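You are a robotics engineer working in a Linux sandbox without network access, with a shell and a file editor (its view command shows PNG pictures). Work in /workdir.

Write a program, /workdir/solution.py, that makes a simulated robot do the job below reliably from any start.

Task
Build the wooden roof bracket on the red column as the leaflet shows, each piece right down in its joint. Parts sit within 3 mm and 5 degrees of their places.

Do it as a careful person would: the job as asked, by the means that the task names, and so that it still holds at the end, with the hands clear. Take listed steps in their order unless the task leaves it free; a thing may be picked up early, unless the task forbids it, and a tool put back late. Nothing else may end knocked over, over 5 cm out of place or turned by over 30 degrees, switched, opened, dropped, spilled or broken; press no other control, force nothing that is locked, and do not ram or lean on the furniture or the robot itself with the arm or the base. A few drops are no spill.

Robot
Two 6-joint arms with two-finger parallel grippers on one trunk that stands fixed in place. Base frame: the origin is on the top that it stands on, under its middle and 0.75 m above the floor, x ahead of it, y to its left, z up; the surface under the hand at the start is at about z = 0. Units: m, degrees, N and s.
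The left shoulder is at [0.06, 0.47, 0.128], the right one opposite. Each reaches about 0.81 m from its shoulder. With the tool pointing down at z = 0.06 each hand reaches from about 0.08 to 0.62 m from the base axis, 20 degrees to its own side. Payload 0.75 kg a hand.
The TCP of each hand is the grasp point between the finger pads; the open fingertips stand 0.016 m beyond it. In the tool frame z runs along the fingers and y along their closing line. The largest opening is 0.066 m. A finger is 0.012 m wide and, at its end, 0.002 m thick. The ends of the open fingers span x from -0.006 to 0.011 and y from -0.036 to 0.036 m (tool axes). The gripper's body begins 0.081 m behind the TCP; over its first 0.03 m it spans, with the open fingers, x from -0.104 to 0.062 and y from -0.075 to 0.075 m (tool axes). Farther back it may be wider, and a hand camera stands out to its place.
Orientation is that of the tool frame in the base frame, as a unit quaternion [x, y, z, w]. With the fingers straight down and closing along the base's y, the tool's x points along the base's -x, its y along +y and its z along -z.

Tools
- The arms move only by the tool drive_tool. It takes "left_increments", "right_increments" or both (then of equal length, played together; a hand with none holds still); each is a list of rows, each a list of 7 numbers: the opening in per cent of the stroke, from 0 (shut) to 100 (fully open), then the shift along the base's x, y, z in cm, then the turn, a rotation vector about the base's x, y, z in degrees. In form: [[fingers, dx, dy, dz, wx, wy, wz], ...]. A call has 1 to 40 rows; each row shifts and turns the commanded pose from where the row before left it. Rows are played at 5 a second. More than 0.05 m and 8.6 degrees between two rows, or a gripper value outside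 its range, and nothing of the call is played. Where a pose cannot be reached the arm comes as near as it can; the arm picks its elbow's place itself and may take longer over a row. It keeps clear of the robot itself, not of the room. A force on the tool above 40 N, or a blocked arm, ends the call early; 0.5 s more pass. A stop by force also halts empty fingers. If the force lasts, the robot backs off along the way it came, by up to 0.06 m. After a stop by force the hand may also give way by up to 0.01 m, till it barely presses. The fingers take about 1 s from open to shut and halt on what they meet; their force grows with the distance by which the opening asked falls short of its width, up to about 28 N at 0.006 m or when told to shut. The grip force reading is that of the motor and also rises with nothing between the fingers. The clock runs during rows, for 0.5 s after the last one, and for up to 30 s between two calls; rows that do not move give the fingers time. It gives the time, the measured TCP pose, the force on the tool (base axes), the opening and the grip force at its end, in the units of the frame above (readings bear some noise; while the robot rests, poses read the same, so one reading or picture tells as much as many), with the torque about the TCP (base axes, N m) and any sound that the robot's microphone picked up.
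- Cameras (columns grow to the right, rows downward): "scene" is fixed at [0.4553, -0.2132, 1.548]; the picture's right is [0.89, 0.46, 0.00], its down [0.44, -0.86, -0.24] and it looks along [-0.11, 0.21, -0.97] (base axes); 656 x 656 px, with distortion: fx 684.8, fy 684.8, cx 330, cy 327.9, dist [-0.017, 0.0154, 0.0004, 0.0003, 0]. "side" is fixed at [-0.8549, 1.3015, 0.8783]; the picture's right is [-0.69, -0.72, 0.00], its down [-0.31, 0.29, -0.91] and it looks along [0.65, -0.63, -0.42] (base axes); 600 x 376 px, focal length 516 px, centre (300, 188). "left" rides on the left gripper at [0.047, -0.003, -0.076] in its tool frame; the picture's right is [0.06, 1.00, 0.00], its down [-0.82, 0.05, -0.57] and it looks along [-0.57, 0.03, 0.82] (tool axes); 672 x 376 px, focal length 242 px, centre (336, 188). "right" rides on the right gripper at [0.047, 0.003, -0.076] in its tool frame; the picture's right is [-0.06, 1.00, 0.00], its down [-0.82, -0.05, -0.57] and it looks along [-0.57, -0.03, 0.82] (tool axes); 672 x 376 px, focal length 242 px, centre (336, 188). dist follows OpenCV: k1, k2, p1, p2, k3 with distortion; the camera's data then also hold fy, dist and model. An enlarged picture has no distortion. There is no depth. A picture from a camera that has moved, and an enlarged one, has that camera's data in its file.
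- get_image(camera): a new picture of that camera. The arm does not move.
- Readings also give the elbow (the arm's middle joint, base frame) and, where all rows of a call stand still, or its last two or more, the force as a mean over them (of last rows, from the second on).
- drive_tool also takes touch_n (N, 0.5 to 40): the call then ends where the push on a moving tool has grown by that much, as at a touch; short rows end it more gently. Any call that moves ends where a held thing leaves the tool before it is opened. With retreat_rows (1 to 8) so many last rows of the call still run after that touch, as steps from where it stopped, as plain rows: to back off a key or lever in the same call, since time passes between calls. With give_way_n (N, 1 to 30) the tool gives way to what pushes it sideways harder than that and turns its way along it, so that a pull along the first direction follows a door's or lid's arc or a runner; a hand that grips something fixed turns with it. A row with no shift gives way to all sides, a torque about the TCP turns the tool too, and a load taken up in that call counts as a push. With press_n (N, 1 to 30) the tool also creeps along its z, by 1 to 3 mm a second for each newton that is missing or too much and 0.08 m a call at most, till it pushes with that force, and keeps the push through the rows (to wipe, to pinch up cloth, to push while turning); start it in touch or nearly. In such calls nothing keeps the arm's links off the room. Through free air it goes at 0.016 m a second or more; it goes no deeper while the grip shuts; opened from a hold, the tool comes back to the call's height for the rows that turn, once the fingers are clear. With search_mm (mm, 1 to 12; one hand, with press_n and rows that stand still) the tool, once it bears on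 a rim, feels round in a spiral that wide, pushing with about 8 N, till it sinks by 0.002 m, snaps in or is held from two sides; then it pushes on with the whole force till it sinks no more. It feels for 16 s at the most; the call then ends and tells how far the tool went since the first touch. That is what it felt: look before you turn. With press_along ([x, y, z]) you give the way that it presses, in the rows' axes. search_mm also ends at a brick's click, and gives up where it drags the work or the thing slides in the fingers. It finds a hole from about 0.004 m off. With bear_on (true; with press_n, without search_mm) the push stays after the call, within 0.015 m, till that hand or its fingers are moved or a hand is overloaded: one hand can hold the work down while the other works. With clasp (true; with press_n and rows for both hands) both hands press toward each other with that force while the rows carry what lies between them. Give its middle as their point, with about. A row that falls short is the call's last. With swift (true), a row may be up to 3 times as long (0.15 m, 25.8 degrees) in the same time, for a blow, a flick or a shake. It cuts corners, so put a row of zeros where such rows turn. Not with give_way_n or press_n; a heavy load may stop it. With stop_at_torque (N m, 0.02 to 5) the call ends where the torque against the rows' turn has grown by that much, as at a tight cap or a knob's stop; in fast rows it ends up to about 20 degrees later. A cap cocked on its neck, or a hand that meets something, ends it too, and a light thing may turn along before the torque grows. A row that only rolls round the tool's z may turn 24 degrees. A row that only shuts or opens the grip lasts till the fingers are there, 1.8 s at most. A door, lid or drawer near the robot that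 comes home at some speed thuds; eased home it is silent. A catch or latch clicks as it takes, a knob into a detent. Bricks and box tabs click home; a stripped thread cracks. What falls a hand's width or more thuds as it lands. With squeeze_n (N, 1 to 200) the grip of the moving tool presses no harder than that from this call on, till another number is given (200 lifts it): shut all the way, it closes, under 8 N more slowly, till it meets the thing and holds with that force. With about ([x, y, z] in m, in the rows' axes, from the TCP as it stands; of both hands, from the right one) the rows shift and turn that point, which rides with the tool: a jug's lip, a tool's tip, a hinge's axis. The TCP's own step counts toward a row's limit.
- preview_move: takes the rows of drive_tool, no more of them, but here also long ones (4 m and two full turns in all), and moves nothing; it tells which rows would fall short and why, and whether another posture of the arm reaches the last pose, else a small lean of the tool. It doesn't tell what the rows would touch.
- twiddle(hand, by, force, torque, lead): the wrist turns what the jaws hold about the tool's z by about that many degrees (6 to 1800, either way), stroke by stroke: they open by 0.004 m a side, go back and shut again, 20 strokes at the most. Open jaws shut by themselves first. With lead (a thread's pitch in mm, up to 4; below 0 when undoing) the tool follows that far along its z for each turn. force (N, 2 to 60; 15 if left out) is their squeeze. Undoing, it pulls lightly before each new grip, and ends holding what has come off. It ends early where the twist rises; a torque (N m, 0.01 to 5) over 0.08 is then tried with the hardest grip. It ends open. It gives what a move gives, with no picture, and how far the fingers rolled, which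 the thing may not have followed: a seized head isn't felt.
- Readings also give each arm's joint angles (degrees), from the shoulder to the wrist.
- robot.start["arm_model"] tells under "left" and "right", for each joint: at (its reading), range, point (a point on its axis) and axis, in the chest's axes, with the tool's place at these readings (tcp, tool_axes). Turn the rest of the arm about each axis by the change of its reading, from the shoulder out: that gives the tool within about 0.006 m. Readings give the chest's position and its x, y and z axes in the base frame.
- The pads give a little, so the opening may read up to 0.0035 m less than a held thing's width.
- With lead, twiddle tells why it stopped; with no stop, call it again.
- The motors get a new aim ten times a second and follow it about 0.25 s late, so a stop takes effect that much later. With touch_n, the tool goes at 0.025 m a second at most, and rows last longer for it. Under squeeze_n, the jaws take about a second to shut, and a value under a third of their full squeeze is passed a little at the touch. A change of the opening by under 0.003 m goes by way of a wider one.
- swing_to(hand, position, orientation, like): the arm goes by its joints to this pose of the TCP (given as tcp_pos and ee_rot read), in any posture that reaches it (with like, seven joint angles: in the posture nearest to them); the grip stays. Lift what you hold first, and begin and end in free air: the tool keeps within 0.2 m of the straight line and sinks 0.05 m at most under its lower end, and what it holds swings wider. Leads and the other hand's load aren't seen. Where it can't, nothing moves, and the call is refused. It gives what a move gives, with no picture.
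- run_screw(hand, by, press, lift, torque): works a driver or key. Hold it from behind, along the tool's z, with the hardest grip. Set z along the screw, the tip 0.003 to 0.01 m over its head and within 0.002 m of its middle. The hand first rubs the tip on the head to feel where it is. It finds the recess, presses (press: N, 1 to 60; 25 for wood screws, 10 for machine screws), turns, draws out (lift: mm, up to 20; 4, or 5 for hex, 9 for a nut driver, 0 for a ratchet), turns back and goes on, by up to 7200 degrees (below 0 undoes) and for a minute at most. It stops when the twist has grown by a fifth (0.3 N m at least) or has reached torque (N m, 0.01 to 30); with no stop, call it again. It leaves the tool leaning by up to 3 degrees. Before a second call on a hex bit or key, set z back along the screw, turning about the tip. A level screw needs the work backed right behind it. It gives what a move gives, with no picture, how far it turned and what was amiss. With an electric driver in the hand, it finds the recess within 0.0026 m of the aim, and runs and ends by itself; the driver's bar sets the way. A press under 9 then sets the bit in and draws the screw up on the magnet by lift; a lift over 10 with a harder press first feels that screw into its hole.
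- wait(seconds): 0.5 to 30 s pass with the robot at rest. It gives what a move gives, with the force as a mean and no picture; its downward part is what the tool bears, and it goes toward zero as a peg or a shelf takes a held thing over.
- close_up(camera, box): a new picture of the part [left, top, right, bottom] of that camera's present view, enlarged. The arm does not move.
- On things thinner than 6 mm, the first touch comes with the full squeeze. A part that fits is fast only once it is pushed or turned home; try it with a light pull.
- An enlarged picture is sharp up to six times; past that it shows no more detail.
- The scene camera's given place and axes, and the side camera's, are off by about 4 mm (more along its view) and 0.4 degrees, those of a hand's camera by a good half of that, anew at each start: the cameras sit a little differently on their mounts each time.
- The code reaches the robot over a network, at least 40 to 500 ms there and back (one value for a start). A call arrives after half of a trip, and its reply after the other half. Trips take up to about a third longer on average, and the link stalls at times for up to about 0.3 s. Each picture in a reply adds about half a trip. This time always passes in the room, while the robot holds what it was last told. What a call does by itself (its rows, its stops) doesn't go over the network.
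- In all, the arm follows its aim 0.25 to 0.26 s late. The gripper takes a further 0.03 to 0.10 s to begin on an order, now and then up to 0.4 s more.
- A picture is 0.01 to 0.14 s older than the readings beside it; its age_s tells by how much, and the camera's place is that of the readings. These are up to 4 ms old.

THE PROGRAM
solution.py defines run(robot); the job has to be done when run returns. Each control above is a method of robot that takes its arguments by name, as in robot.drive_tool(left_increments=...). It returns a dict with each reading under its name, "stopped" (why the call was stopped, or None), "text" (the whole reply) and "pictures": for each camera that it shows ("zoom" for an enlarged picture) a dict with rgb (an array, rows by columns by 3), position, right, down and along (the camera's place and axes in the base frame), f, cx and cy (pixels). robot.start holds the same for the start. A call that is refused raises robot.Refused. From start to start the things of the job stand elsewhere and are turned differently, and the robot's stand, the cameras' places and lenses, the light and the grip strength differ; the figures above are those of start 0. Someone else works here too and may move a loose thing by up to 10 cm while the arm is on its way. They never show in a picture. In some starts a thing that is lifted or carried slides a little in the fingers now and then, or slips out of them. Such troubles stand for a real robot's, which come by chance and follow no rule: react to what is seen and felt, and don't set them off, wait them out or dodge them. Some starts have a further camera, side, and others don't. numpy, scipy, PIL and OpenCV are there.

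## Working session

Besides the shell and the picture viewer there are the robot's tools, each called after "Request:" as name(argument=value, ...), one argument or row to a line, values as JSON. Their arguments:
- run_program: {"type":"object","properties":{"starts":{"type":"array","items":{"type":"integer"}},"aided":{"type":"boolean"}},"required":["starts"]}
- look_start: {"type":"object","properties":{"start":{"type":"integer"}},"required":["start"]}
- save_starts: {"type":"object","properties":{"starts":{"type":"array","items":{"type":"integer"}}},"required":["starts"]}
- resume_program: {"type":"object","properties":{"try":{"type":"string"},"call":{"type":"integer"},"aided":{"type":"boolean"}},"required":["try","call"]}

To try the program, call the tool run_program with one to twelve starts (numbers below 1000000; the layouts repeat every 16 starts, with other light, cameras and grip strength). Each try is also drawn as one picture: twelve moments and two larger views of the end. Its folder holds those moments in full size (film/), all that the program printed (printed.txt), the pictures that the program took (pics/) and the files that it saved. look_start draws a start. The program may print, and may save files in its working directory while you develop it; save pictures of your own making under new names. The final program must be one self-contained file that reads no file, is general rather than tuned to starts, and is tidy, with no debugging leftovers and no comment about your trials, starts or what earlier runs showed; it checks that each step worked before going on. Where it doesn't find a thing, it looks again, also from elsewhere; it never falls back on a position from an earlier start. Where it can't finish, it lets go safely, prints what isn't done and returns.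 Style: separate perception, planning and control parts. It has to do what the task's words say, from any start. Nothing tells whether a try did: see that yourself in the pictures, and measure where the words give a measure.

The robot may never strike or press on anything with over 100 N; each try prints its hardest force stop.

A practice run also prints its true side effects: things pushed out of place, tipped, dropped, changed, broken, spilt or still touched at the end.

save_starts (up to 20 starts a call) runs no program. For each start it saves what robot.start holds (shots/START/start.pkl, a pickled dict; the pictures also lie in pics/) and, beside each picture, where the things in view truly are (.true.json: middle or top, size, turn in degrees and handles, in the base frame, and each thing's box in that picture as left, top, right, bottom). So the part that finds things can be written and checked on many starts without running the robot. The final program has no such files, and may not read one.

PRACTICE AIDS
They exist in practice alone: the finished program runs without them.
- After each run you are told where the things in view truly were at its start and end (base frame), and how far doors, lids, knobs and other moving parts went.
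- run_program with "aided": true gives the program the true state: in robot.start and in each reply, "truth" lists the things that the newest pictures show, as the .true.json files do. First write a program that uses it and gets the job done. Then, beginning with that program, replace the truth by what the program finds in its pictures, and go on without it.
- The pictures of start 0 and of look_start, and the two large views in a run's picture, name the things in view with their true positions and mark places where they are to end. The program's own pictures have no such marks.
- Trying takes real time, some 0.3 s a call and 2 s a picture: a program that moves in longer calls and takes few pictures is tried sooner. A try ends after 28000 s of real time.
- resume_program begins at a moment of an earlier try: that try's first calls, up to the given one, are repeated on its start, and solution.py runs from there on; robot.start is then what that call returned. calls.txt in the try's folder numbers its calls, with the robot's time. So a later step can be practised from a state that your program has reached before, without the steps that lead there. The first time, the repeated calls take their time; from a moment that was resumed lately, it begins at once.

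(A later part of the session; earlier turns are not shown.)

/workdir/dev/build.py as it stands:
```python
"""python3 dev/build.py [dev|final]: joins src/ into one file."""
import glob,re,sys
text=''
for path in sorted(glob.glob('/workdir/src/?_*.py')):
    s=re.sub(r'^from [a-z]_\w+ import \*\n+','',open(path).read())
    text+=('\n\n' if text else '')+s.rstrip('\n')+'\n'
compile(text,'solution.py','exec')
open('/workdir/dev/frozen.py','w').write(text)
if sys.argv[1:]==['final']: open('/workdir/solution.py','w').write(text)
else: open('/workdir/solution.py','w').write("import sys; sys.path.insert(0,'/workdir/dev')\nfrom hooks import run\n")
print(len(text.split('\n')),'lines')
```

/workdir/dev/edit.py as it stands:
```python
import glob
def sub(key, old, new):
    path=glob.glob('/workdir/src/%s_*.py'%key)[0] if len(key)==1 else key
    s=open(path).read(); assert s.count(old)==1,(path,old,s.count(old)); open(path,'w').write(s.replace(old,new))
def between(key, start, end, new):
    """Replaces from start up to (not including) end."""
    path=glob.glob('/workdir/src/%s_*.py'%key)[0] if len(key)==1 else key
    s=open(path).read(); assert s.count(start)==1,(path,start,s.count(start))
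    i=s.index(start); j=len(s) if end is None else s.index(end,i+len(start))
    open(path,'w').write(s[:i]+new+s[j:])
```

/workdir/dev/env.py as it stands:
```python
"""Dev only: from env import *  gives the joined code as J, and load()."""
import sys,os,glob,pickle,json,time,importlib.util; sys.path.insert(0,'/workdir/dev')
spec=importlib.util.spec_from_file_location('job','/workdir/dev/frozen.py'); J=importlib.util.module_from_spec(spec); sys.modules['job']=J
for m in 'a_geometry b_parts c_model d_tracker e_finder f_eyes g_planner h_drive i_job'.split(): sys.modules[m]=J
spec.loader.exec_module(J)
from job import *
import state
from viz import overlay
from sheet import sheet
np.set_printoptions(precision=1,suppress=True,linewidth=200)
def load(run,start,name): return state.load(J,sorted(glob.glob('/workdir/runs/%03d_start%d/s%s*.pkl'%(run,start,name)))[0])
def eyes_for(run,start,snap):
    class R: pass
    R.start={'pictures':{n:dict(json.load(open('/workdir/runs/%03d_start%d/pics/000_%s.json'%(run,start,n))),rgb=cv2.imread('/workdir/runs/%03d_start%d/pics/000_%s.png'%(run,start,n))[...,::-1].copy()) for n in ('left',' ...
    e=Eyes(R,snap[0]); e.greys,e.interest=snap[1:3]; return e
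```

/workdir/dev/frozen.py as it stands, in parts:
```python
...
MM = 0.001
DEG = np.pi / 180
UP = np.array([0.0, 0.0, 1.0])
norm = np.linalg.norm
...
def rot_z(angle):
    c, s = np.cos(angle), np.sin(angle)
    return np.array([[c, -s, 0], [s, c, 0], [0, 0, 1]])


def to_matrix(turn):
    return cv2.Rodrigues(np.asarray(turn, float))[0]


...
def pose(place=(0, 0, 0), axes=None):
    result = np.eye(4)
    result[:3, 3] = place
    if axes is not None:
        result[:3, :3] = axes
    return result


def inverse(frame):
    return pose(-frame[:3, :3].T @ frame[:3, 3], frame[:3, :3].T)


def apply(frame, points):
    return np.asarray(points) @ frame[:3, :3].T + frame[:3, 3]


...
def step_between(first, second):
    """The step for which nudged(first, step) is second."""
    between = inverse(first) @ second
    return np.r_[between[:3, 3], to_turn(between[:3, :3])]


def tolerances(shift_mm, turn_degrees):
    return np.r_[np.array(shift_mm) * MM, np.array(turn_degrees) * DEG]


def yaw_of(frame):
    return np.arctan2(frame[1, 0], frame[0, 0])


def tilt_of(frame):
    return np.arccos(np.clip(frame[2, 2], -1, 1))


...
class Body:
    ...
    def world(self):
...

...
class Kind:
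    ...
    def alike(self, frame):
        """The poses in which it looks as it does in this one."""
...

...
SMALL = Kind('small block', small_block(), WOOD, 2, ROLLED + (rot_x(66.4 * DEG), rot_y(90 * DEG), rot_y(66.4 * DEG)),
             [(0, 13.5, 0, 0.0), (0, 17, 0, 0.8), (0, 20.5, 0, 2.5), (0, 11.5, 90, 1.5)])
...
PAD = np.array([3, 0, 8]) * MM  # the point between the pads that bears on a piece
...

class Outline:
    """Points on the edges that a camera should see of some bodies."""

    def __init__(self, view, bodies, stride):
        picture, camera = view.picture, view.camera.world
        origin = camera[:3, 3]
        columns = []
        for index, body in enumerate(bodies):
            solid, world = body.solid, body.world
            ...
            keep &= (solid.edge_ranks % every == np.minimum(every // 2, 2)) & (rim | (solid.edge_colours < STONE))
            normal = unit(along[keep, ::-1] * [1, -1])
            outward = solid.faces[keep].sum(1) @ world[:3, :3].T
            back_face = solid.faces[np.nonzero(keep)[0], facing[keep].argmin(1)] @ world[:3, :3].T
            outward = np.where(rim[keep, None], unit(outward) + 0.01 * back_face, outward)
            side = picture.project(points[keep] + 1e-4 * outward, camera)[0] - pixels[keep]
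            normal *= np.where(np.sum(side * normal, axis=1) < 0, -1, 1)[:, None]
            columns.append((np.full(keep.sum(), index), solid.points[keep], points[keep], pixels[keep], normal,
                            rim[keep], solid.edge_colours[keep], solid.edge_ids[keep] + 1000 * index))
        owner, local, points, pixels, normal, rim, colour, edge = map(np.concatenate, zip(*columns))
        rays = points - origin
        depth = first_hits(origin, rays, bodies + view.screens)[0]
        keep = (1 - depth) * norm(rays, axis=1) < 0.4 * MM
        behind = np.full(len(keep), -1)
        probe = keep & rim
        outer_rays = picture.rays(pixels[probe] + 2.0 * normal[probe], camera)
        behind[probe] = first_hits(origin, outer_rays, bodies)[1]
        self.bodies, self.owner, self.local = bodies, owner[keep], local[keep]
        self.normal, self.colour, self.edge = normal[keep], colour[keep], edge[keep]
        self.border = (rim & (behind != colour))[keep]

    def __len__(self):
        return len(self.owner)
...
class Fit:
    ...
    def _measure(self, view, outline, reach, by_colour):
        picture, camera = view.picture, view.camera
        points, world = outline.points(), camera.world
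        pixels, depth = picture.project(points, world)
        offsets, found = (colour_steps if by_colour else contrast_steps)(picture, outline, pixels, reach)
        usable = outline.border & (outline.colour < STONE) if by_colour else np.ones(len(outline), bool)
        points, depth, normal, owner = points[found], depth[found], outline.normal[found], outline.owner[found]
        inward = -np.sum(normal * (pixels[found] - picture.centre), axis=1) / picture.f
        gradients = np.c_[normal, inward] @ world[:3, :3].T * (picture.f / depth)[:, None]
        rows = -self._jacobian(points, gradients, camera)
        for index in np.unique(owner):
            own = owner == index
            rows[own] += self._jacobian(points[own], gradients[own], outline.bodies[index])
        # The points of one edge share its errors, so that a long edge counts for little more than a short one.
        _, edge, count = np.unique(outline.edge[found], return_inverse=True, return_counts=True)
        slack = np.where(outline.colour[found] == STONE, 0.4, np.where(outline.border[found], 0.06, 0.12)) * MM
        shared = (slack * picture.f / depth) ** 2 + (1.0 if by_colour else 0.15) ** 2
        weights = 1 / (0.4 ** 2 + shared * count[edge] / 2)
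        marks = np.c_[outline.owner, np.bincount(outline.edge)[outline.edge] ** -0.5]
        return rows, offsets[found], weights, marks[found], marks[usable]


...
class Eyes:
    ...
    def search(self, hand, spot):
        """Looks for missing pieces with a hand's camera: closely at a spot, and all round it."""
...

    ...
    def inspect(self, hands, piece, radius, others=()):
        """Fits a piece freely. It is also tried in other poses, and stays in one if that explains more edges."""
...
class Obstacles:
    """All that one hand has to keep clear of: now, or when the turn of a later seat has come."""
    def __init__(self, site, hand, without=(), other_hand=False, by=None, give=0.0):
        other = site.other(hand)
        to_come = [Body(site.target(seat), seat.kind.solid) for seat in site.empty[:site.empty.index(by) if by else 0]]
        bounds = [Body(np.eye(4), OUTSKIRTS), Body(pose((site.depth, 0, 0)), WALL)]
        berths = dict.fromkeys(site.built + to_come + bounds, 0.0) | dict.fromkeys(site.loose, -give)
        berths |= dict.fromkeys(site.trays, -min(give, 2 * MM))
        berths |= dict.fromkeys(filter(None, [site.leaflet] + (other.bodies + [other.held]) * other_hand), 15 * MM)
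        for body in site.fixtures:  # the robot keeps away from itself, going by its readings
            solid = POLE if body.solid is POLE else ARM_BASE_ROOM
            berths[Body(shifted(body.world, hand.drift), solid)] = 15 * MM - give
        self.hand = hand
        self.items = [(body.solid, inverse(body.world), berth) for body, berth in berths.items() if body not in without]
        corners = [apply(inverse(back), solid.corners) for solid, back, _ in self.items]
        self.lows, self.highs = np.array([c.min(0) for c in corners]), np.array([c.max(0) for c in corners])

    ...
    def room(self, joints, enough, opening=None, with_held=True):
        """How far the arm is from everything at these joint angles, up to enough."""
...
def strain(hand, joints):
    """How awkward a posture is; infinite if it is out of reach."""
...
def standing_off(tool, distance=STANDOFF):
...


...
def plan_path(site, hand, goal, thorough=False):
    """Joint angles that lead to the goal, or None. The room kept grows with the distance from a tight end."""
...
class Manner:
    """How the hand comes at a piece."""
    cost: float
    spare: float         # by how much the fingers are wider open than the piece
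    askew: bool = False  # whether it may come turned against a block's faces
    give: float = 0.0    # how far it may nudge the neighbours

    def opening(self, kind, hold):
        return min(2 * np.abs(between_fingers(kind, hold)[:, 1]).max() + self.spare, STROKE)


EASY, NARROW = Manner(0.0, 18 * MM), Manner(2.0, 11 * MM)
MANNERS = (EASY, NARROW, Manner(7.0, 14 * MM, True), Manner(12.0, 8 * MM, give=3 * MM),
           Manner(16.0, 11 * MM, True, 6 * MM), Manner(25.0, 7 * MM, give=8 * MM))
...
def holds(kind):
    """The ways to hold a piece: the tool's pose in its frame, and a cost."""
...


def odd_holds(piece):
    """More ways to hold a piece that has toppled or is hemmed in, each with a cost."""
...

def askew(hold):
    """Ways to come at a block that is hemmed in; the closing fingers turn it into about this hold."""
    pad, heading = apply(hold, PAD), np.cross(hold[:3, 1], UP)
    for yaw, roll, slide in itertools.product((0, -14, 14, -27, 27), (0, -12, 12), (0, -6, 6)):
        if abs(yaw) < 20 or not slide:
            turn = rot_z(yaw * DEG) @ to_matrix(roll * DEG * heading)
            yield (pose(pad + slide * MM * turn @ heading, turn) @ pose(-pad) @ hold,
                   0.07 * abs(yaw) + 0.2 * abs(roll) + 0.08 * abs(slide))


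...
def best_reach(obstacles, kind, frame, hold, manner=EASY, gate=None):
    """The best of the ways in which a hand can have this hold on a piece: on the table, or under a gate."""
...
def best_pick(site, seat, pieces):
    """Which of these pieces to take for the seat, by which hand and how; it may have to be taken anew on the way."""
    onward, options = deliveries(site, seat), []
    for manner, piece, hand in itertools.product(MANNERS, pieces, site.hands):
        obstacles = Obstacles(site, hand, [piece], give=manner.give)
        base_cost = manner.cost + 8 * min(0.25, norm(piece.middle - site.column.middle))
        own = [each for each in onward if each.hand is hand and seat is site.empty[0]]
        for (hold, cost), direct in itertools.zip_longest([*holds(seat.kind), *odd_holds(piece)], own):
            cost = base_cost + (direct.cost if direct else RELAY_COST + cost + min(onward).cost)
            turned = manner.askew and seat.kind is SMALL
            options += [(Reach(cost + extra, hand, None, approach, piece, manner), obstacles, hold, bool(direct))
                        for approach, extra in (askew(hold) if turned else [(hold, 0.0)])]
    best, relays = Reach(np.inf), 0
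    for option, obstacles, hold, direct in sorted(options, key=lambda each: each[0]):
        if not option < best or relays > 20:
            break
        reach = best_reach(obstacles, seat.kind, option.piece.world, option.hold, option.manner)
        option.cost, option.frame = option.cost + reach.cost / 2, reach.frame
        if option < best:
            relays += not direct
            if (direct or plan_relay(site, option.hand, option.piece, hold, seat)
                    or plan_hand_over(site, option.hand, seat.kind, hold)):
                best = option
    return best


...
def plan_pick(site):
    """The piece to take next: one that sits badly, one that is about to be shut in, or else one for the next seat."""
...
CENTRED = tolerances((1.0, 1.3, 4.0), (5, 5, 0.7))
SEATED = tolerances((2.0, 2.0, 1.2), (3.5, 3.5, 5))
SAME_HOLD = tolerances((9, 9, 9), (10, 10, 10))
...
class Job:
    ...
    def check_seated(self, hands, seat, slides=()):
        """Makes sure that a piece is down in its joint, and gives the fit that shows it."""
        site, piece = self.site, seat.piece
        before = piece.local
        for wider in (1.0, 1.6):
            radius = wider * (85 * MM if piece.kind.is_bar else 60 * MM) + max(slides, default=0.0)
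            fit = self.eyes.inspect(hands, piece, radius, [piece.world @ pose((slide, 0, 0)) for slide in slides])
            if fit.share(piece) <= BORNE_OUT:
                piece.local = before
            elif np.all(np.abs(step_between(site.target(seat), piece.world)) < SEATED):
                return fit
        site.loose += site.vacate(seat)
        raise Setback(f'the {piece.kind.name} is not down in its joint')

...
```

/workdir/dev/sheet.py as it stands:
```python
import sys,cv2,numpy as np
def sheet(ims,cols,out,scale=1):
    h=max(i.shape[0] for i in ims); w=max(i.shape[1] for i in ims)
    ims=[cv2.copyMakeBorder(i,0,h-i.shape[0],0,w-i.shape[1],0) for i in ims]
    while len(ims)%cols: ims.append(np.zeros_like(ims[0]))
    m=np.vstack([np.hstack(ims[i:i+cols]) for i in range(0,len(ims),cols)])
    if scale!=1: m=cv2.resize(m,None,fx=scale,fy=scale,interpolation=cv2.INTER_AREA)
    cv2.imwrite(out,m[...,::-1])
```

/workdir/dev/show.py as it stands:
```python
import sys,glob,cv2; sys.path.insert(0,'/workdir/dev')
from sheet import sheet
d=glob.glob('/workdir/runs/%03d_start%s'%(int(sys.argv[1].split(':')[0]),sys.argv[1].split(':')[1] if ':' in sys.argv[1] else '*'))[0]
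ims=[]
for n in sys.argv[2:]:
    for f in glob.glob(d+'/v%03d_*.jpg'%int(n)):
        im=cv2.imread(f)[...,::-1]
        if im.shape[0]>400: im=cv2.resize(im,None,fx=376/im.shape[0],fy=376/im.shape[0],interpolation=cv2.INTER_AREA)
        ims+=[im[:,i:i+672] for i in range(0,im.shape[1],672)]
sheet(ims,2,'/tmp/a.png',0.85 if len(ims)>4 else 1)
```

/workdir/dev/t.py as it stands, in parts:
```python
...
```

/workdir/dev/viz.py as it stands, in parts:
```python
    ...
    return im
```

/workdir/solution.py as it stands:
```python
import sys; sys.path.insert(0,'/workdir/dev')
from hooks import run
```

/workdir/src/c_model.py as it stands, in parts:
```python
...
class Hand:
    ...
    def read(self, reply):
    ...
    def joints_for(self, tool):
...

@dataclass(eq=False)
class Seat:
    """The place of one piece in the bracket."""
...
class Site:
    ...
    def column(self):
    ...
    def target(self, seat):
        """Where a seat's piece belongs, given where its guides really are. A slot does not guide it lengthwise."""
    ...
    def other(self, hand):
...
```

```bash
cd /workdir; cat dev/final_offsets.py /tmp/t.py; python3 - <<'EOF'
import pickle,numpy as np
T=pickle.load(open('/workdir/runs/037_start518/truth.pkl','rb'))
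for c,x in T:
    if c in (763,764,831,832,833,834,836,838,880,881,882,883,885):
        for t in x:
            if 'beam' in t['name'] or 'column' in t['name']: print(c,t['name'],{k:v for k,v in t.items() if k not in('name','box','size')})
EOF
python3 dev/show.py 037:518 181 182 183 184; cp /tmp/a.png /tmp/b.png;  python3 dev/show.py 037:518 224 238
```

```text
import pickle,numpy as np,glob,sys,os
for d in sorted(sum([glob.glob('runs/%s_start*'%r) for r in sys.argv[1:]],[])):
    if not os.path.exists(d+'/truth.pkl'): continue
    T=pickle.load(open(d+'/truth.pkl','rb'))
    if not T: continue
    last={}; tilts={}
    col=None
    for c,th in T:
        for t in th:
            if t['name']=='model column': col=t
            elif t['name']!='small block': last[t['name']]=t
    smalls=[t for t in T[-1][1] if t['name']=='small block']
    g=np.radians(last['short green arm']['yaw']); R=np.array([[np.cos(g),np.sin(g)],[-np.sin(g),np.cos(g)]])
    txt=''
    for n in ('large block','short green arm','short blue arm','long green arm','long blue arm','green beam','blue beam'):
        t=last.get(n)
        if t and t['centre'][2]>.09:
            o=R@(np.array(t['centre'][:2])-col['centre'][:2])*1000; txt+=' (%4.1f %4.1f%s)'%(*o,' t%s'%t['tilt'] if t['tilt'] else '')
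    print(d[5:].ljust(12),txt,[t['tilt'] for t in smalls if t['tilt']])
import pickle,sys,numpy as np
T=pickle.load(open('/workdir/runs/%s/truth.pkl'%sys.argv[1],'rb')); last=None
for c,tr in T:
    for t in tr:
        if sys.argv[2] in t['name']:
            v=(tuple(np.round(np.array(t['centre'])*1000).astype(int).tolist()),round(t.get('turn',t.get('yaw',0))),t.get('tilt'))
            if v!=last: print(c,v)
            last=v
763 model column {'centre': [0.305, -0.022, 0.047], 'yaw': 19.0, 'tilt': 0, 'foot_top_z': [0.0, 0.094]}
763 green beam {'centre': [0.305, -0.021, 0.185], 'yaw': -69.0, 'tilt': 0, 'foot_top_z': [0.174, 0.196]}
763 blue beam {'centre': [0.345, 0.358, 0.015], 'yaw': -176.0, 'tilt': 0, 'foot_top_z': [0.004, 0.026]}
764 model column {'centre': [0.305, -0.022, 0.047], 'yaw': 19.0, 'tilt': 0, 'foot_top_z': [0.0, 0.094]}
764 green beam {'centre': [0.305, -0.021, 0.185], 'yaw': -69.0, 'tilt': 0, 'foot_top_z': [0.174, 0.196]}
764 blue beam {'centre': [0.345, 0.358, 0.015], 'yaw': -176.0, 'tilt': 0, 'foot_top_z': [0.004, 0.026]}
831 model column {'centre': [0.305, -0.022, 0.047], 'yaw': 19.0, 'tilt': 0, 'foot_top_z': [0.0, 0.094]}
831 green beam {'centre': [0.305, -0.021, 0.185], 'yaw': -69.0, 'tilt': 0, 'foot_top_z': [0.174, 0.196]}
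831 blue beam {'centre': [0.306, -0.021, 0.185], 'yaw': 20.0, 'tilt': 0, 'foot_top_z': [0.174, 0.196]}
832 model column {'centre': [0.305, -0.022, 0.047], 'yaw': 19.0, 'tilt': 0, 'foot_top_z': [0.0, 0.094]}
832 green beam {'centre': [0.305, -0.021, 0.185], 'yaw': -69.0, 'tilt': 0, 'foot_top_z': [0.174, 0.196]}
832 blue beam {'centre': [0.306, -0.021, 0.185], 'yaw': 20.0, 'tilt': 0, 'foot_top_z': [0.174, 0.196]}
833 model column {'centre': [0.305, -0.022, 0.047], 'yaw': 19.0, 'tilt': 0, 'foot_top_z': [0.0, 0.094]}
833 green beam {'centre': [0.305, -0.021, 0.185], 'yaw': -69.0, 'tilt': 0, 'foot_top_z': [0.174, 0.196]}
833 blue beam {'centre': [0.306, -0.021, 0.185], 'yaw': 20.0, 'tilt': 0, 'foot_top_z': [0.174, 0.196]}
834 model column {'centre': [0.305, -0.022, 0.047], 'yaw': 19.0, 'tilt': 0, 'foot_top_z': [0.0, 0.094]}
834 green beam {'centre': [0.305, -0.021, 0.185], 'yaw': -69.0, 'tilt': 0, 'foot_top_z': [0.174, 0.196]}
834 blue beam {'centre': [0.306, -0.021, 0.185], 'yaw': 20.0, 'tilt': 0, 'foot_top_z': [0.174, 0.196]}
836 model column {'centre': [0.305, -0.022, 0.047], 'yaw': 19.0, 'tilt': 0, 'foot_top_z': [0.0, 0.094]}
836 green beam {'centre': [0.305, -0.021, 0.185], 'yaw': -69.0, 'tilt': 0, 'foot_top_z': [0.174, 0.196]}
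836 blue beam {'centre': [0.306, -0.021, 0.185], 'yaw': 20.0, 'tilt': 0, 'foot_top_z': [0.174, 0.196]}
838 model column {'centre': [0.305, -0.022, 0.047], 'yaw': 19.0, 'tilt': 0, 'foot_top_z': [0.0, 0.094]}
838 green beam {'centre': [0.305, -0.021, 0.185], 'yaw': -69.0, 'tilt': 0, 'foot_top_z': [0.174, 0.196]}
838 blue beam {'centre': [0.306, -0.021, 0.185], 'yaw': 20.0, 'tilt': 0, 'foot_top_z': [0.174, 0.196]}
880 model column {'centre': [0.305, -0.022, 0.047], 'yaw': 19.0, 'tilt': 0, 'foot_top_z': [0.0, 0.094]}
880 green beam {'centre': [0.305, -0.022, 0.185], 'yaw': -70.0, 'tilt': 0, 'foot_top_z': [0.174, 0.196]}
880 blue beam {'centre': [0.305, -0.022, 0.185], 'yaw': 20.0, 'tilt': 0, 'foot_top_z': [0.174, 0.196]}
881 model column {'centre': [0.305, -0.022, 0.047], 'yaw': 19.0, 'tilt': 0, 'foot_top_z': [0.0, 0.094]}
881 green beam {'centre': [0.305, -0.022, 0.185], 'yaw': -70.0, 'tilt': 0, 'foot_top_z': [0.174, 0.196]}
881 blue beam {'centre': [0.305, -0.022, 0.185], 'yaw': 20.0, 'tilt': 0, 'foot_top_z': [0.174, 0.196]}
882 model column {'centre': [0.305, -0.022, 0.047], 'yaw': 19.0, 'tilt': 0, 'foot_top_z': [0.0, 0.094]}
882 green beam {'centre': [0.305, -0.022, 0.185], 'yaw': -70.0, 'tilt': 0, 'foot_top_z': [0.174, 0.196]}
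882 blue beam {'centre': [0.305, -0.022, 0.185], 'yaw': 20.0, 'tilt': 0, 'foot_top_z': [0.174, 0.196]}
883 model column {'centre': [0.305, -0.022, 0.047], 'yaw': 19.0, 'tilt': 0, 'foot_top_z': [0.0, 0.094]}
883 green beam {'centre': [0.305, -0.022, 0.185], 'yaw': -70.0, 'tilt': 0, 'foot_top_z': [0.174, 0.196]}
883 blue beam {'centre': [0.305, -0.022, 0.185], 'yaw': 20.0, 'tilt': 0, 'foot_top_z': [0.174, 0.196]}
885 model column {'centre': [0.305, -0.022, 0.047], 'yaw': 19.0, 'tilt': 0, 'foot_top_z': [0.0, 0.094]}
885 green beam {'centre': [0.305, -0.022, 0.185], 'yaw': -70.0, 'tilt': 0, 'foot_top_z': [0.174, 0.196]}
885 blue beam {'centre': [0.305, -0.022, 0.185], 'yaw': 20.0, 'tilt': 0, 'foot_top_z': [0.174, 0.196]}
```

View /tmp/b.png

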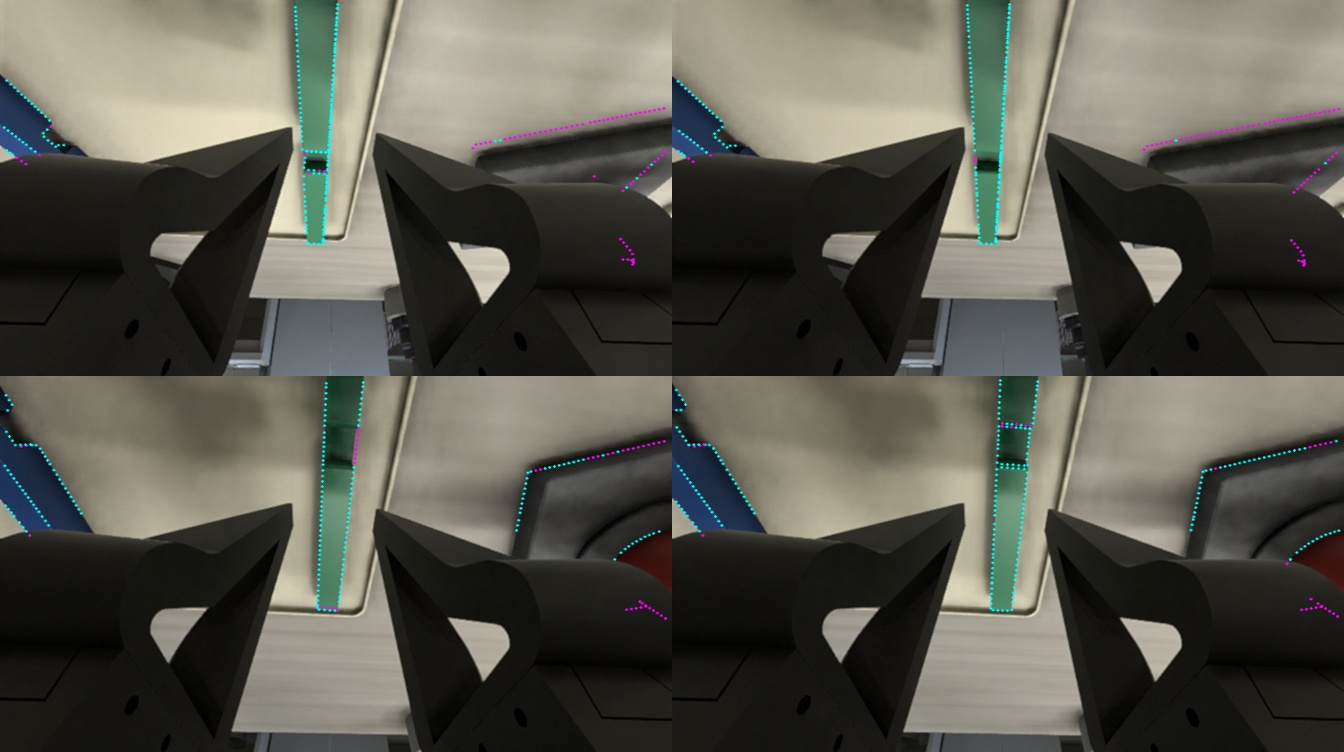

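View /tmp/a.png

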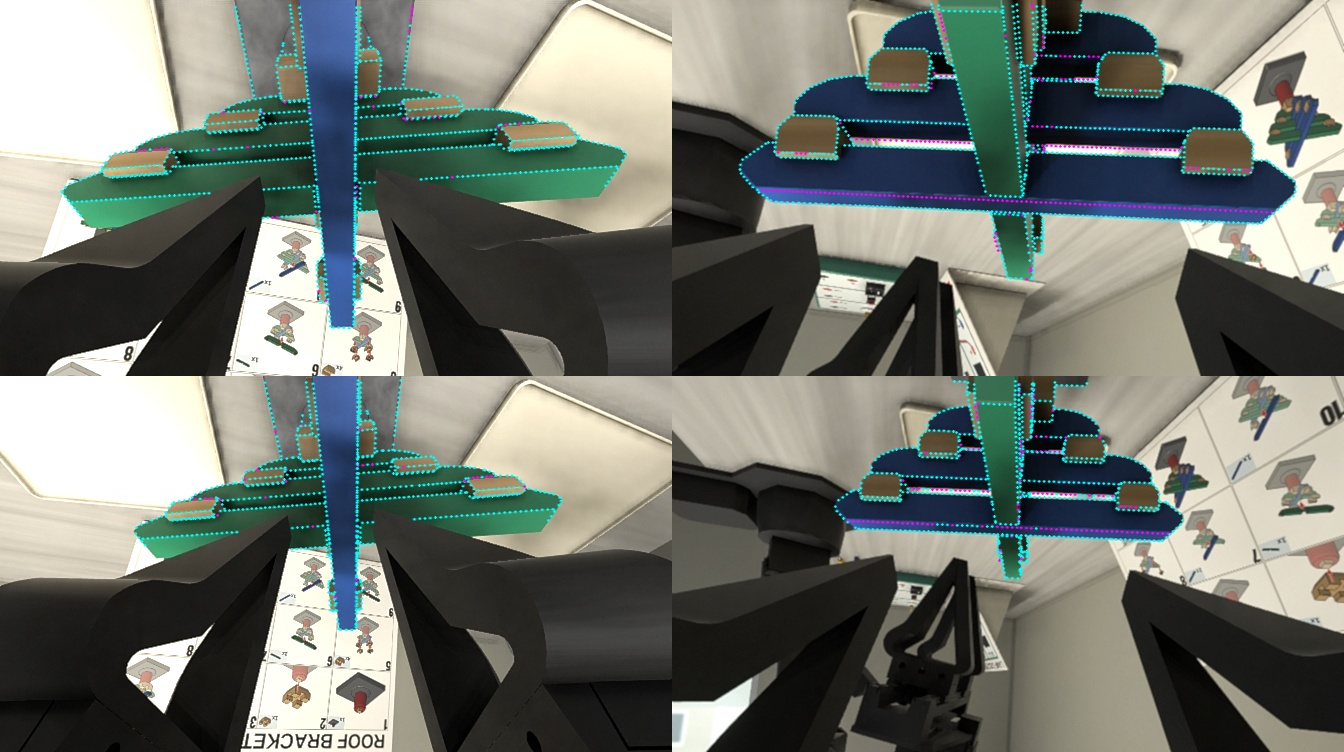

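```bash
cd /workdir; cat > dev/tturn.py <<'EOF'
from env import *
import re
cases=[]
for d in sorted(sum([glob.glob('/workdir/runs/%s_start*'%r) for r in sys.argv[1:]],[])):
    L=open(d+'/log.txt').read().split('\n'); T=pickle.load(open(d+'/truth.pkl','rb'))
    for i,l in enumerate(L):
        if ' PICK ' in l and 'none' not in l: last=l
        if ' turned ' in l and ('beam' in last or 'arm' in last): cases.append((d,int(l.split()[0][1:]),last.split()[2],np.array([float(x) for x in re.search(r'\[(.*?)\]',last).group(1).split()])/1000,T))
for d,c,side,mid,T in cases:
    snap=state.load(J,d+'/s%04d_shot%s.pkl'%(c,side[0])); site=snap[0]; view=snap[4]
    e=Eyes.__new__(Eyes); e.site=site; e.shoot=lambda *a:view
    hand=site.hands[side=='right']; p=min(site.loose,key=lambda p:norm(p.middle-mid))
    tr=[t for cc,x in T if cc<=c for t in x if t['name']==p.kind.name and norm(np.array(t['centre'])-p.middle)<.04]
    t0=tilt_of(p.world)/DEG; fits=[]; f0=e.fit
    e.fit=lambda *a,**k:(fits.append(f0(*a,**k)),fits[-1])[1]
    e.inspect([hand],p,1,[p.world@x for x in p.kind.turnovers])
    print(d[-3:],c,p.kind.name.ljust(16),'tilt %3.0f true %3s new %3.0f'%(t0,tr[-1]['tilt'] if tr else '?',tilt_of(p.world)/DEG),' '.join('%3.0f(%d/%d)'%(f.evidence[p],f.found[p],f.expected[p]) for f in fits),flush=True)
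EOF
cd dev; python3 tturn.py 037
```

```text
512 191 short green arm  tilt   0 true   0 new   1  77(157/164)  30(65/72) -19(52/120) -12(71/134)
512 220 short green arm  tilt  89 true  90 new  89  63(129/138) -16(74/154)   6(69/119) -18(62/141)
512 255 short green arm  tilt   0 true   0 new   1  54(120/129)  34(71/75) -23(52/118) -37(30/120)
512 278 short green arm  tilt   0 true   0 new   0  57(123/130)  31(65/71) -31(49/143) -29(39/119)
518 130 short green arm  tilt   0 true   0 new   1  45(116/133)  33(73/81)  -4(77/139) -33(31/119)
518 166 short blue arm   tilt   0 true   0 new   2  36(114/129)  20(68/95) -47(30/145) -26(56/126)
518 190 short blue arm   tilt 102 true  56 new 103  11(98/171) -39(55/178) -36(41/156)  -1(97/196)
518 197 short blue arm   tilt  56 true  56 new  55  61(128/135) -22(55/128)  -5(49/109) -28(52/140)
518 392 long green arm   tilt   0 true   0 new   1  39(128/134)  25(95/99) -18(30/118) -16(68/161)
518 440 long blue arm    tilt   0 true   0 new   1  28(97/120)  21(100/121)  -7(60/118)   5(67/121)
518 648 green beam       tilt   0 true   0 new   0  30(116/121)  24(102/104) -17(55/171)  -8(72/159)
518 670 green beam       tilt   3 true   0 new 177  30(114/118)  40(154/156) -17(43/160)  -6(43/117)
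518 673 green beam       tilt 178 true   0 new   2  17(92/106)  30(111/118)   4(102/155)   9(74/109)
518 676 green beam       tilt   0 true   0 new   1  31(114/119)  20(93/99)  12(86/116)  11(108/166)
518 703 green beam       tilt  91 true  90 new  92  34(120/125)   3(109/170) -19(48/168)  -0(99/179)
518 767 blue beam        tilt   0 true   0 new   0  25(144/152)  12(135/168) -13(79/164) -11(73/165)
518 790 blue beam        tilt   0 true   0 new   1  25(104/104)  13(99/123)   1(72/119) -13(42/120)
518 837 blue beam        tilt   4 true   0 new   1  25(104/104)  14(100/119)  -3(69/147)  -6(61/138)
518 886 blue beam        tilt   4 true   0 new   2  25(107/107)  13(97/117)   1(77/141)  10(91/143)
523 105 short green arm  tilt   0 true   0 new   1  68(153/167)  22(81/109) -15(62/133) -30(43/139)
523 129 short green arm  tilt  93 true  97 new  93  53(135/144) -10(55/102)   3(75/127) -31(54/180)
523 171 short green arm  tilt   0 true   0 new   0  76(163/176)  40(103/115) -24(50/117) -18(73/146)
523 208 short blue arm   tilt   0 true   0 new   1  69(138/144)  28(65/83) -32(35/119) -28(38/116)
523 525 long green arm   tilt   0 true   0 new   1  38(125/136)  25(93/97) -17(51/125) -15(31/121)
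523 554 long blue arm    tilt   0 true   0 new   2  49(151/154)  19(92/113) -19(54/150)  -5(90/149)
523 593 long blue arm    tilt  89 true  90 new  90  56(142/145)  -0(96/149)  16(118/179) -20(60/152)
523 629 long blue arm    tilt   0 true   0 new   0  53(164/166)  19(94/116) -19(71/168)  -6(103/169)
523 991 green beam       tilt   0 true   0 new 179  30(106/107)  39(142/144) -10(37/107)   3(61/115)
523 994 green beam       tilt 179 true   0 new   1  19(89/99)  30(109/115)   8(99/160) -21(43/158)
523 997 green beam       tilt   0 true   0 new   1  23(103/111)  24(99/100)   8(68/111)  22(120/160)
523 1047 blue beam        tilt   0 true   0 new   1  25(105/105)  14(100/122)   6(105/170)   6(104/166)
526 119 short blue arm   tilt  89 true  90 new  89  58(128/135) -35(48/141)  -7(77/147)  -8(100/190)
526 309 long green arm   tilt   0 true   0 new   1  33(132/150)  27(107/112) -14(74/140) -29(36/140)
526 341 long blue arm    tilt   0 true   0 new   1  29(108/113)  29(139/165) -14(60/120) -20(62/162)
526 496 green beam       tilt   0 true   0 new   1  20(115/134)  23(110/114)  22(133/183)  -2(72/131)
526 519 green beam       tilt   0 true   0 new   0  29(120/126)  24(108/110)  13(119/177) -11(36/126)
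526 544 green beam       tilt   0 true   0 new   0  33(126/129)  23(105/108)   6(109/175)  21(129/173)
526 576 blue beam        tilt   0 true   0 new   1  43(160/160)  13(101/124)   2(76/124) -31(33/170)
```

```bash
cd /workdir; cat > /tmp/e3.py <<'EOF'
import sys; sys.path.insert(0,'/workdir/dev')
from edit import *
sub('d',"""                            rim[keep], solid.edge_colours[keep], solid.edge_ids[keep] + 1000 * index))
        owner, local, points, pixels, normal, rim, colour, edge = map(np.concatenate, zip(*columns))
""","""                            facing.min(1)[keep], solid.edge_colours[keep], solid.edge_ids[keep] + 1000 * index))
        owner, local, points, pixels, normal, facing, colour, edge = map(np.concatenate, zip(*columns))
        rim = facing <= 0
""")
sub('d',"""        self.border = (rim & (behind != colour))[keep]
""","""        self.border = (rim & (behind != colour))[keep]
        self.distinct = (rim | (facing > GRAZE))[keep]  # the edges of a face that is seen edge-on show as one
""")
sub('d',"np.bincount(outline.edge)[outline.edge] ** -0.5]","outline.distinct * np.bincount(outline.edge)[outline.edge] ** -0.5]")
sub('d',"class Outline:","GRAZE = 0.08\n\n\nclass Outline:")
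EOF
python3 /tmp/e3.py && python3 dev/build.py && cd dev && python3 tturn.py 037 | grep -E "beam|long"
```

```text
2538 lines
518 392 long green arm   tilt   0 true   0 new   1  39(128/134)  25(95/99) -18(30/118) -11(68/161)
518 440 long blue arm    tilt   0 true   0 new   1  22(97/120)  13(100/121)  -8(60/118)   1(67/121)
518 648 green beam       tilt   0 true   0 new   0  30(116/121)  24(102/104) -14(55/171)  -9(72/159)
518 670 green beam       tilt   3 true   0 new   2  28(114/118)  27(154/156) -12(43/160)  -6(43/117)
518 673 green beam       tilt 178 true   0 new   2  17(92/106)  30(111/118)  -2(102/155)   9(74/109)
518 676 green beam       tilt   0 true   0 new   1  31(114/119)  20(93/99)  15(86/116)   3(108/166)
518 703 green beam       tilt  91 true  90 new  92  33(120/125)   4(109/170) -19(48/168) -11(99/179)
518 767 blue beam        tilt   0 true   0 new   0  27(144/152)  12(135/168) -11(79/164)  -9(73/165)
518 790 blue beam        tilt   0 true   0 new   1  25(104/104)  13(99/123)   1(72/119) -10(42/120)
518 837 blue beam        tilt   4 true   0 new   1  25(104/104)  14(100/119)  -3(69/147)  -5(61/138)
518 886 blue beam        tilt   4 true   0 new   2  25(107/107)  13(97/117)  -2(77/141)   6(91/143)
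523 525 long green arm   tilt   0 true   0 new   1  36(125/136)  25(93/97) -16(51/125) -15(31/121)
523 554 long blue arm    tilt   0 true   0 new   2  35(151/154)  19(92/113) -19(54/150) -16(90/149)
523 593 long blue arm    tilt  89 true  90 new  90  54(142/145)  -2(96/149)  -2(118/179) -20(60/152)
523 629 long blue arm    tilt   0 true   0 new   0  39(164/166)  19(94/116) -19(71/168) -18(103/169)
523 991 green beam       tilt   0 true   0 new   1  30(106/107)  27(142/144) -10(37/107)   5(61/115)
523 994 green beam       tilt 179 true   0 new   1  19(89/99)  30(109/115)   6(99/160) -17(43/158)
523 997 green beam       tilt   0 true   0 new   1  23(103/111)  24(99/100)  10(68/111)  10(120/160)
523 1047 blue beam        tilt   0 true   0 new   1  25(105/105)  14(100/122)  -5(105/170)  -5(104/166)
526 309 long green arm   tilt   0 true   0 new   1  33(132/150)  27(107/112) -12(74/140) -29(36/140)
526 341 long blue arm    tilt   0 true   0 new   1  27(108/113)  15(139/165) -14(60/120) -24(62/162)
526 496 green beam       tilt   0 true   0 new   1  22(115/134)  23(110/114)  14(133/183)  -2(72/131)
526 519 green beam       tilt   0 true   0 new   0  29(120/126)  24(108/110)   2(119/177)  -9(36/126)
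526 544 green beam       tilt   0 true   0 new   0  33(126/129)  23(105/108)  -4(109/175)  12(129/173)
526 576 blue beam        tilt   0 true   0 new   1  30(160/160)  13(101/124)   2(76/124) -29(33/170)
```

```bash
cd /workdir; cat > /tmp/e4.py <<'EOF'
import sys; sys.path.insert(0,'/workdir/dev')
from edit import *
sub('d',"GRAZE = 0.08\n\n\n","")
sub('d',"(facing > GRAZE)","(facing > 0.08)")
sub('i',"SEATED = tolerances((2.0, 2.0, 1.2), (3.5, 3.5, 5))","SEATED = tolerances((2.0, 2.0, 1.2), (7, 3.5, 5))")
sub('i',"        before = piece.local\n        for wider","        before, core = piece.local, pose(piece.kind.core)\n        for wider")
sub('i',"step_between(site.target(seat), piece.world)) < SEATED","step_between(site.target(seat) @ core, piece.world @ core)) < SEATED")
EOF
python3 /tmp/e4.py && python3 dev/build.py; cd dev; cat > /tmp/p.py <<'EOF'
from env import *
snap=load(37,512,'0310_adv'); site=snap[0]
print('col',site.column.world[:3,3]*1000,'leaflet',site.leaflet.world[:3,3]*1000,yaw_of(site.leaflet.world)/DEG,site.depth)
p=[p for p in site.loose if p.kind.name=='short blue arm'][0]; print(p.world[:3,3]*1000,yaw_of(p.world)/DEG,tilt_of(p.world)/DEG)
print('back',apply(inverse(site.leaflet.world),apply(p.world,p.solid.corners))[:,0].max()*1000)
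for hand in site.hands:
  for name,wo in (('all',[p]),('no leaflet',[p,site.leaflet]),('no built',[p]+site.built)):
    for m in (EASY,MANNERS[-1]):
        o=Obstacles(site,hand,wo,give=m.give)
        print(hand.side,name,m.cost,sum(bool(best_reach(o,p.kind,p.world,h,m)) for h,c in holds(p.kind)),sum(bool(best_reach(o,p.kind,p.world,h,m)) for h,c in odd_holds(p)))
EOF
PYTHONPATH=. python3 /tmp/p.py; grep -E "FOUND|PICK" ../runs/037_start512/log.txt | cut -c1-150 | head -30; ls ../runs/037_start512/film
```

```text
2535 lines
c12 v1 FOUND 15 missing {} tilted [] TRUE []
c12 PICK right large block [594.8 -275.6 16.5] cost 4.1 tool z [28.6 0. -49.6] pad [0. 0. 16.] manner 0 t 11
c37 v5 FOUND 15 missing {} tilted [('large block', 64)] TRUE [('large block', [443, 173, 26], 63)]
c37 PICK left large block [437.9 163. 27.3] cost 2.9 tool z [36.8 0. -43.9] pad [0. 0. 16.] manner 0 t 61
c64 v10 FOUND 15 missing {} tilted [('large block', 38)] TRUE [('large block', [461, 211, 31], 39)]
c64 PICK left large block [456.2 200.5 24.6] cost 2.6 tool z [ 0. 0. -57.3] pad [0. 0. 16.] manner 0 t 100
c89 v15 FOUND 15 missing {} tilted [('large block', 150)] TRUE [('large block', [473, 258, 32], 150)]
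c89 PICK left large block [467.5 247.9 29.4] cost 10.0 tool z [-0. -40.5 40.5] pad [0. 2.5 14. ] manner 0 t 136
c127 PICK left large block [121.9 -3.3 16.5] cost 3.2 tool z [ 9.9 0. -56.4] pad [0. 0. 16.] manner 0 t 205
c153 v29 FOUND 15 missing {} tilted [] TRUE []
c153 PICK left large block [209.4 67.4 16.5] cost 2.3 tool z [ 0. 0. -57.3] pad [0. 0. 16.] manner 0 t 244
c188 PICK left short green arm [330.1 449.1 18. ] cost 3.6 tool z [ 9.9 0. -56.4] pad [-43. 0. 12.] manner 0 t 298
c217 v43 FOUND 14 missing {} tilted [('short green arm', 90)] TRUE [('short green arm', [380, 302, 12], 90)]
c217 PICK left short green arm [373.7 290.7 9.6] cost 11.3 tool z [14.8 -55.3 -0. ] pad [-28.6 3.4 11. ] manner 0 t 340
c251 PICK left short green arm [119.6 -2.2 14. ] cost 3.7 tool z [ 9.9 0. -56.4] pad [-43. 0. 12.] manner 0 t 401
c274 v56 FOUND 14 missing {} tilted [] TRUE []
c274 PICK left short green arm [121.4 0.8 14. ] cost 3.6 tool z [ 9.9 0. -56.4] pad [-43. 0. 12.] manner 0 t 437
c310 PICK none
c310 PICK none
c310 PICK none
c310 PICK none
c310 PICK none
c310 PICK none
c310 PICK none
c310 PICK none
c310 PICK none
c310 PICK none
c310 PICK none
c310 PICK none
c310 PICK none
00_0s.png
01_28s.png
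02_61s.png
03_87s.png
04_120s.png
05_160s.png
06_194s.png
07_244s.png
08_295s.png
09_354s.png
10_449s.png
11_531s.pngTraceback (most recent call last):
  File "/tmp/p.py", line 1, in <module>
    from env import *
  File "/workdir/dev/env.py", line 5, in <module>
    spec.loader.exec_module(J)
    ~~~~~~~~~~~~~~~~~~~~~~~^^^
  File "/workdir/dev/frozen.py", line 17, in <module>
    import cv2
ModuleNotFoundError: No module named 'cv2'
```

```bash
cd /workdir/dev; echo $PYTHONPATH; cp /tmp/p.py tmp_p.py; python3 tmp_p.py
```

```text
col [335.6 107.    0. ] leaflet [508. 110.   0.] 2.7525664161633987 0.7178713562923155
[491.6 152.8  -1.2] 89.82923960980605 0.35824353566197636
back -3.3140864877889697
left all 0.0 0 0
left all 25.0 0 0
left no leaflet 0.0 14 48
left no leaflet 25.0 14 56
left no built 0.0 0 0
left no built 25.0 0 0
right all 0.0 0 0
right all 25.0 0 0
right no leaflet 0.0 0 0
right no leaflet 25.0 0 0
right no built 0.0 0 0
right no built 25.0 0 0
```

View /workdir/runs/037_start512/film/11_531s.png

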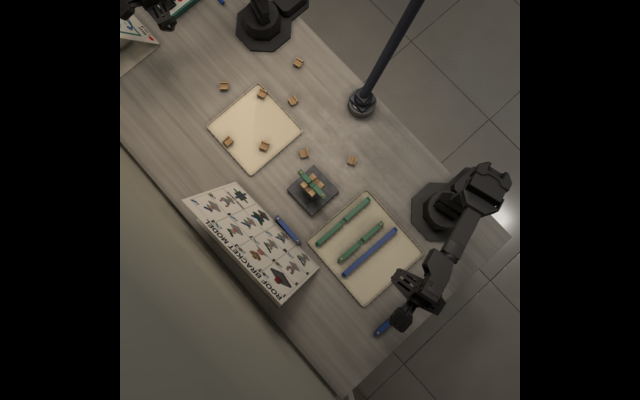

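```bash
cd /workdir; cat > /tmp/e5.py <<'EOF'
import sys; sys.path.insert(0,'/workdir/dev')
from edit import *
sub('g',"""        berths |= dict.fromkeys(filter(None, [site.leaflet] + (other.bodies + [other.held]) * other_hand), 15 * MM)
""","""        berths |= dict.fromkeys(filter(None, [site.leaflet]), 15 * MM - 1.8 * give)
        berths |= dict.fromkeys(filter(None, (other.bodies + [other.held]) * other_hand), 15 * MM)
""")
EOF
python3 /tmp/e5.py && python3 dev/build.py; cd dev; cat >> tmp_p.py <<'EOF'
t=time.time(); r=plan_pick(site); print(r.cost,r.manner,time.time()-t)
if r:
    print(plan_path(site,r.hand,r.hand.joints_for(standing_off(r.frame@r.hold))) is not None)
EOF
python3 tmp_p.py | tail -14
```

```text
2536 lines
back -3.3140864877889697
left all 0.0 0 0
left all 25.0 0 0
left no leaflet 0.0 14 48
left no leaflet 25.0 14 56
left no built 0.0 0 0
left no built 25.0 0 0
right all 0.0 0 0
right all 25.0 0 0
right no leaflet 0.0 0 0
right no leaflet 25.0 0 0
right no built 0.0 0 0
right no built 25.0 0 0
inf None 1.9206576347351074
```

```bash
cd /workdir; cat > /tmp/e6.py <<'EOF'
import sys; sys.path.insert(0,'/workdir/dev')
from edit import *
between('g','def askew(hold):','@dataclass\nclass Reach','''def askew(kind, hold):
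    """Ways to come at a piece that is hemmed in; the closing fingers turn it into about this hold."""
    pad, heading = apply(hold, PAD), np.cross(hold[:3, 1], UP)
    ways = ((0, -14, 14, -27, 27), (0, -12, 12), (0, -6, 6)) if kind is SMALL else ([0], (-20, -12, 12, 20), [0])
    for yaw, roll, slide in itertools.product(*ways):
        if abs(yaw) < 20 or not slide:
            turn = rot_z(yaw * DEG) @ to_matrix(roll * DEG * heading)
            yield (pose(pad + slide * MM * turn @ heading, turn) @ pose(-pad) @ hold,
                   0.07 * abs(yaw) + 0.2 * abs(roll) + 0.08 * abs(slide))


''')
sub('g',"            turned = manner.askew and seat.kind is SMALL\n","")
sub('g',"(askew(hold) if turned else [(hold, 0.0)])]","(askew(seat.kind, hold) if manner.askew else [(hold, 0.0)])]")
sub('g',"may come turned against a block's faces","may come turned against the piece's faces")
EOF
python3 /tmp/e6.py && python3 dev/build.py; cd dev; python3 tmp_p.py | tail -2
```

```text
2536 lines
right no built 25.0 0 0
inf None 2.8863186836242676
```

```bash
cd /workdir/dev; cat > tmp_p.py <<'EOF'
from env import *
snap=load(37,512,'0310_adv'); site=snap[0]
p=[p for p in site.loose if p.kind.name=='short blue arm'][0]; hand=site.hands[0]
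m=MANNERS[4]; o=Obstacles(site,hand,[p],give=m.give)
for h,c in list(holds(p.kind))[2:4]:
    for a,e in askew(p.kind,h):
        for t in p.kind.alike(p.world):
            j=hand.joints_for(t@a); b=hand.joints_for(standing_off(t@a))
            print((t@a)[:3,2],'open %.0f'%(m.opening(p.kind,a)/MM),'strain %.1f'%strain(hand,j),'room %.1f %.1f'%(o.room(j,.02,m.opening(p.kind,a))/MM,o.room(b,.03,m.opening(p.kind,a))/MM))
EOF
python3 tmp_p.py
```

```text
[ 0.3 -0.  -0.9] open 34 strain 1.0 room -2.1 7.7
[-0.3 -0.  -0.9] open 34 strain 0.9 room -47.8 -38.0
[ 0.2 -0.  -1. ] open 32 strain 1.0 room -2.3 23.8
[-0.2 -0.  -1. ] open 32 strain 0.8 room -33.5 -16.3
[-0.2 -0.  -1. ] open 32 strain 2.3 room -29.8 -5.4
[ 0.2 -0.  -1. ] open 32 strain 0.7 room -6.3 29.4
[-0.3 -0.  -0.9] open 34 strain inf room -34.3 -11.2
[ 0.3 -0.  -0.9] open 34 strain 0.7 room -6.1 20.0
[ 0.3  0.2 -0.9] open 34 strain 1.1 room -2.3 7.5
[-0.3 -0.2 -0.9] open 34 strain 0.9 room -49.5 -40.3
[ 0.2  0.2 -1. ] open 32 strain 1.1 room -2.5 24.0
[-0.2 -0.2 -1. ] open 32 strain 0.8 room -35.9 -19.4
[-0.2  0.2 -1. ] open 32 strain inf room -19.6 9.5
[ 0.2 -0.2 -1. ] open 32 strain 0.7 room -6.9 29.1
[-0.3  0.2 -0.9] open 34 strain inf room -21.1 3.2
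[ 0.3 -0.2 -0.9] open 34 strain 0.8 room -6.7 26.2
```

```bash
cd /workdir; sed -i 's/15 \* MM - 1.8 \* give/15 * MM - 3 * give/' src/g_planner.py; python3 dev/build.py; cd dev; cat > tmp_p.py <<'EOF'
from env import *
snap=load(37,512,'0310_adv'); site=snap[0]
t=time.time(); r=plan_pick(site); print(r.cost,r.manner,time.time()-t)
if r:
    print(plan_path(site,r.hand,r.hand.joints_for(standing_off(r.frame@r.hold))) is not None)
EOF
python3 tmp_p.py; rm tmp_p.py; cd ..; n=$(grep -n "CHAOS drop blue beam" runs/037_start518/log.txt | head -1 | cut -d: -f1); tail -n +$((n-4)) runs/037_start518/log.txt | grep -v travel | cut -c1-210 | head -24; grep -E "SETBACK" -B6 runs/037_start518/log.txt | grep -B6 "has not got" | cut -c1-200
```

```text
2536 lines
21.95964555669965 Manner(cost=16.0, spare=0.011, askew=True, give=0.006) 2.157984733581543
True
c886 turned False tilt 4
c888 v241 loose 0.97 built 0.96 L[-0.8 0.2 -0.3]
c892 v242 inhand 0.98 pad [30. -0. 12.3] axis z [-9.9 0. -56.4] w 14.8
c892 FIT right 15 blue beam [306.2 -16.8 174. ] cost 0.9
c893 CHAOS drop blue beam [301.3 -22.6 239.8]
c895 SETBACK the blue beam has slipped out
c907 v243 FOUND 0 missing {'blue beam': 1} tilted [] TRUE [('blue beam', [296, -23, 199], 46)]
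c909 v244 F l d[7 13 0] t[1 1 -1]
c910 v245 FOUND 0 missing {'blue beam': 1} tilted [] TRUE [('blue beam', [296, -23, 199], 46)]
c910 v246 FOUND 0 missing {'blue beam': 1} tilted [] TRUE [('blue beam', [296, -23, 199], 46)]
c912 v247 F l d[8 18 12] t[1 3 0] built 0.70 L[-0.8 0.2 -0.3]
c913 v248 FOUND 0 missing {'blue beam': 1} tilted [] TRUE [('blue beam', [296, -23, 199], 46)]
c913 v249 FOUND 0 missing {'blue beam': 1} tilted [] TRUE [('blue beam', [296, -23, 199], 46)]
c915 v250 F l d[6 12 2] t[2 0 -1]
c916 v251 FOUND 0 missing {'blue beam': 1} tilted [] TRUE [('blue beam', [296, -23, 199], 46)]
c916 v252 FOUND 0 missing {'blue beam': 1} tilted [] TRUE [('blue beam', [296, -23, 199], 46)]
c918 v253 F l d[8 14 2] t[0 1 -1]
c919 v254 FOUND 0 missing {'blue beam': 1} tilted [] TRUE [('blue beam', [296, -23, 199], 46)]
c919 v255 FOUND 0 missing {'blue beam': 1} tilted [] TRUE [('blue beam', [296, -23, 199], 46)]
c921 v256 F l d[6 12 3] t[0 1 -1]
c922 v257 FOUND 0 missing {'blue beam': 1} tilted [] TRUE [('blue beam', [296, -23, 199], 46)]
c922 v258 FOUND 0 missing {'blue beam': 1} tilted [] TRUE [('blue beam', [296, -23, 199], 46)]
c924 v259 F r d[3 1 0] t[2 1 -2] built 0.82 L[-0.2 -0.2 0.8]
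c925 v260 FOUND 0 missing {'blue beam': 1} tilted [] TRUE [('blue beam', [296, -23, 199], 46)]
c194 PICK left short blue arm [443. 141.3 14.2] cost 12.5 tool z [ 0. -57.3 0. ] pad [27.7 3.5 11. ] manner 0 t 290
c195 travel left off [-4.1 -0.9 -1.1]
c196 v53 F l d[7 12 4] t[-1 4 0] loose 0.92 built 0.00 L[0.4 -0.1 0.4]
c197 v54 built 0.00 each 0/0 0/0 0/0 L[0.4 -0.1 0.4]
c197 turned False tilt 56
c199 v55 loose 0.89 built 0.00 L[0. -0. -0.]
c202 SETBACK the left arm has not got to where it was sent
```

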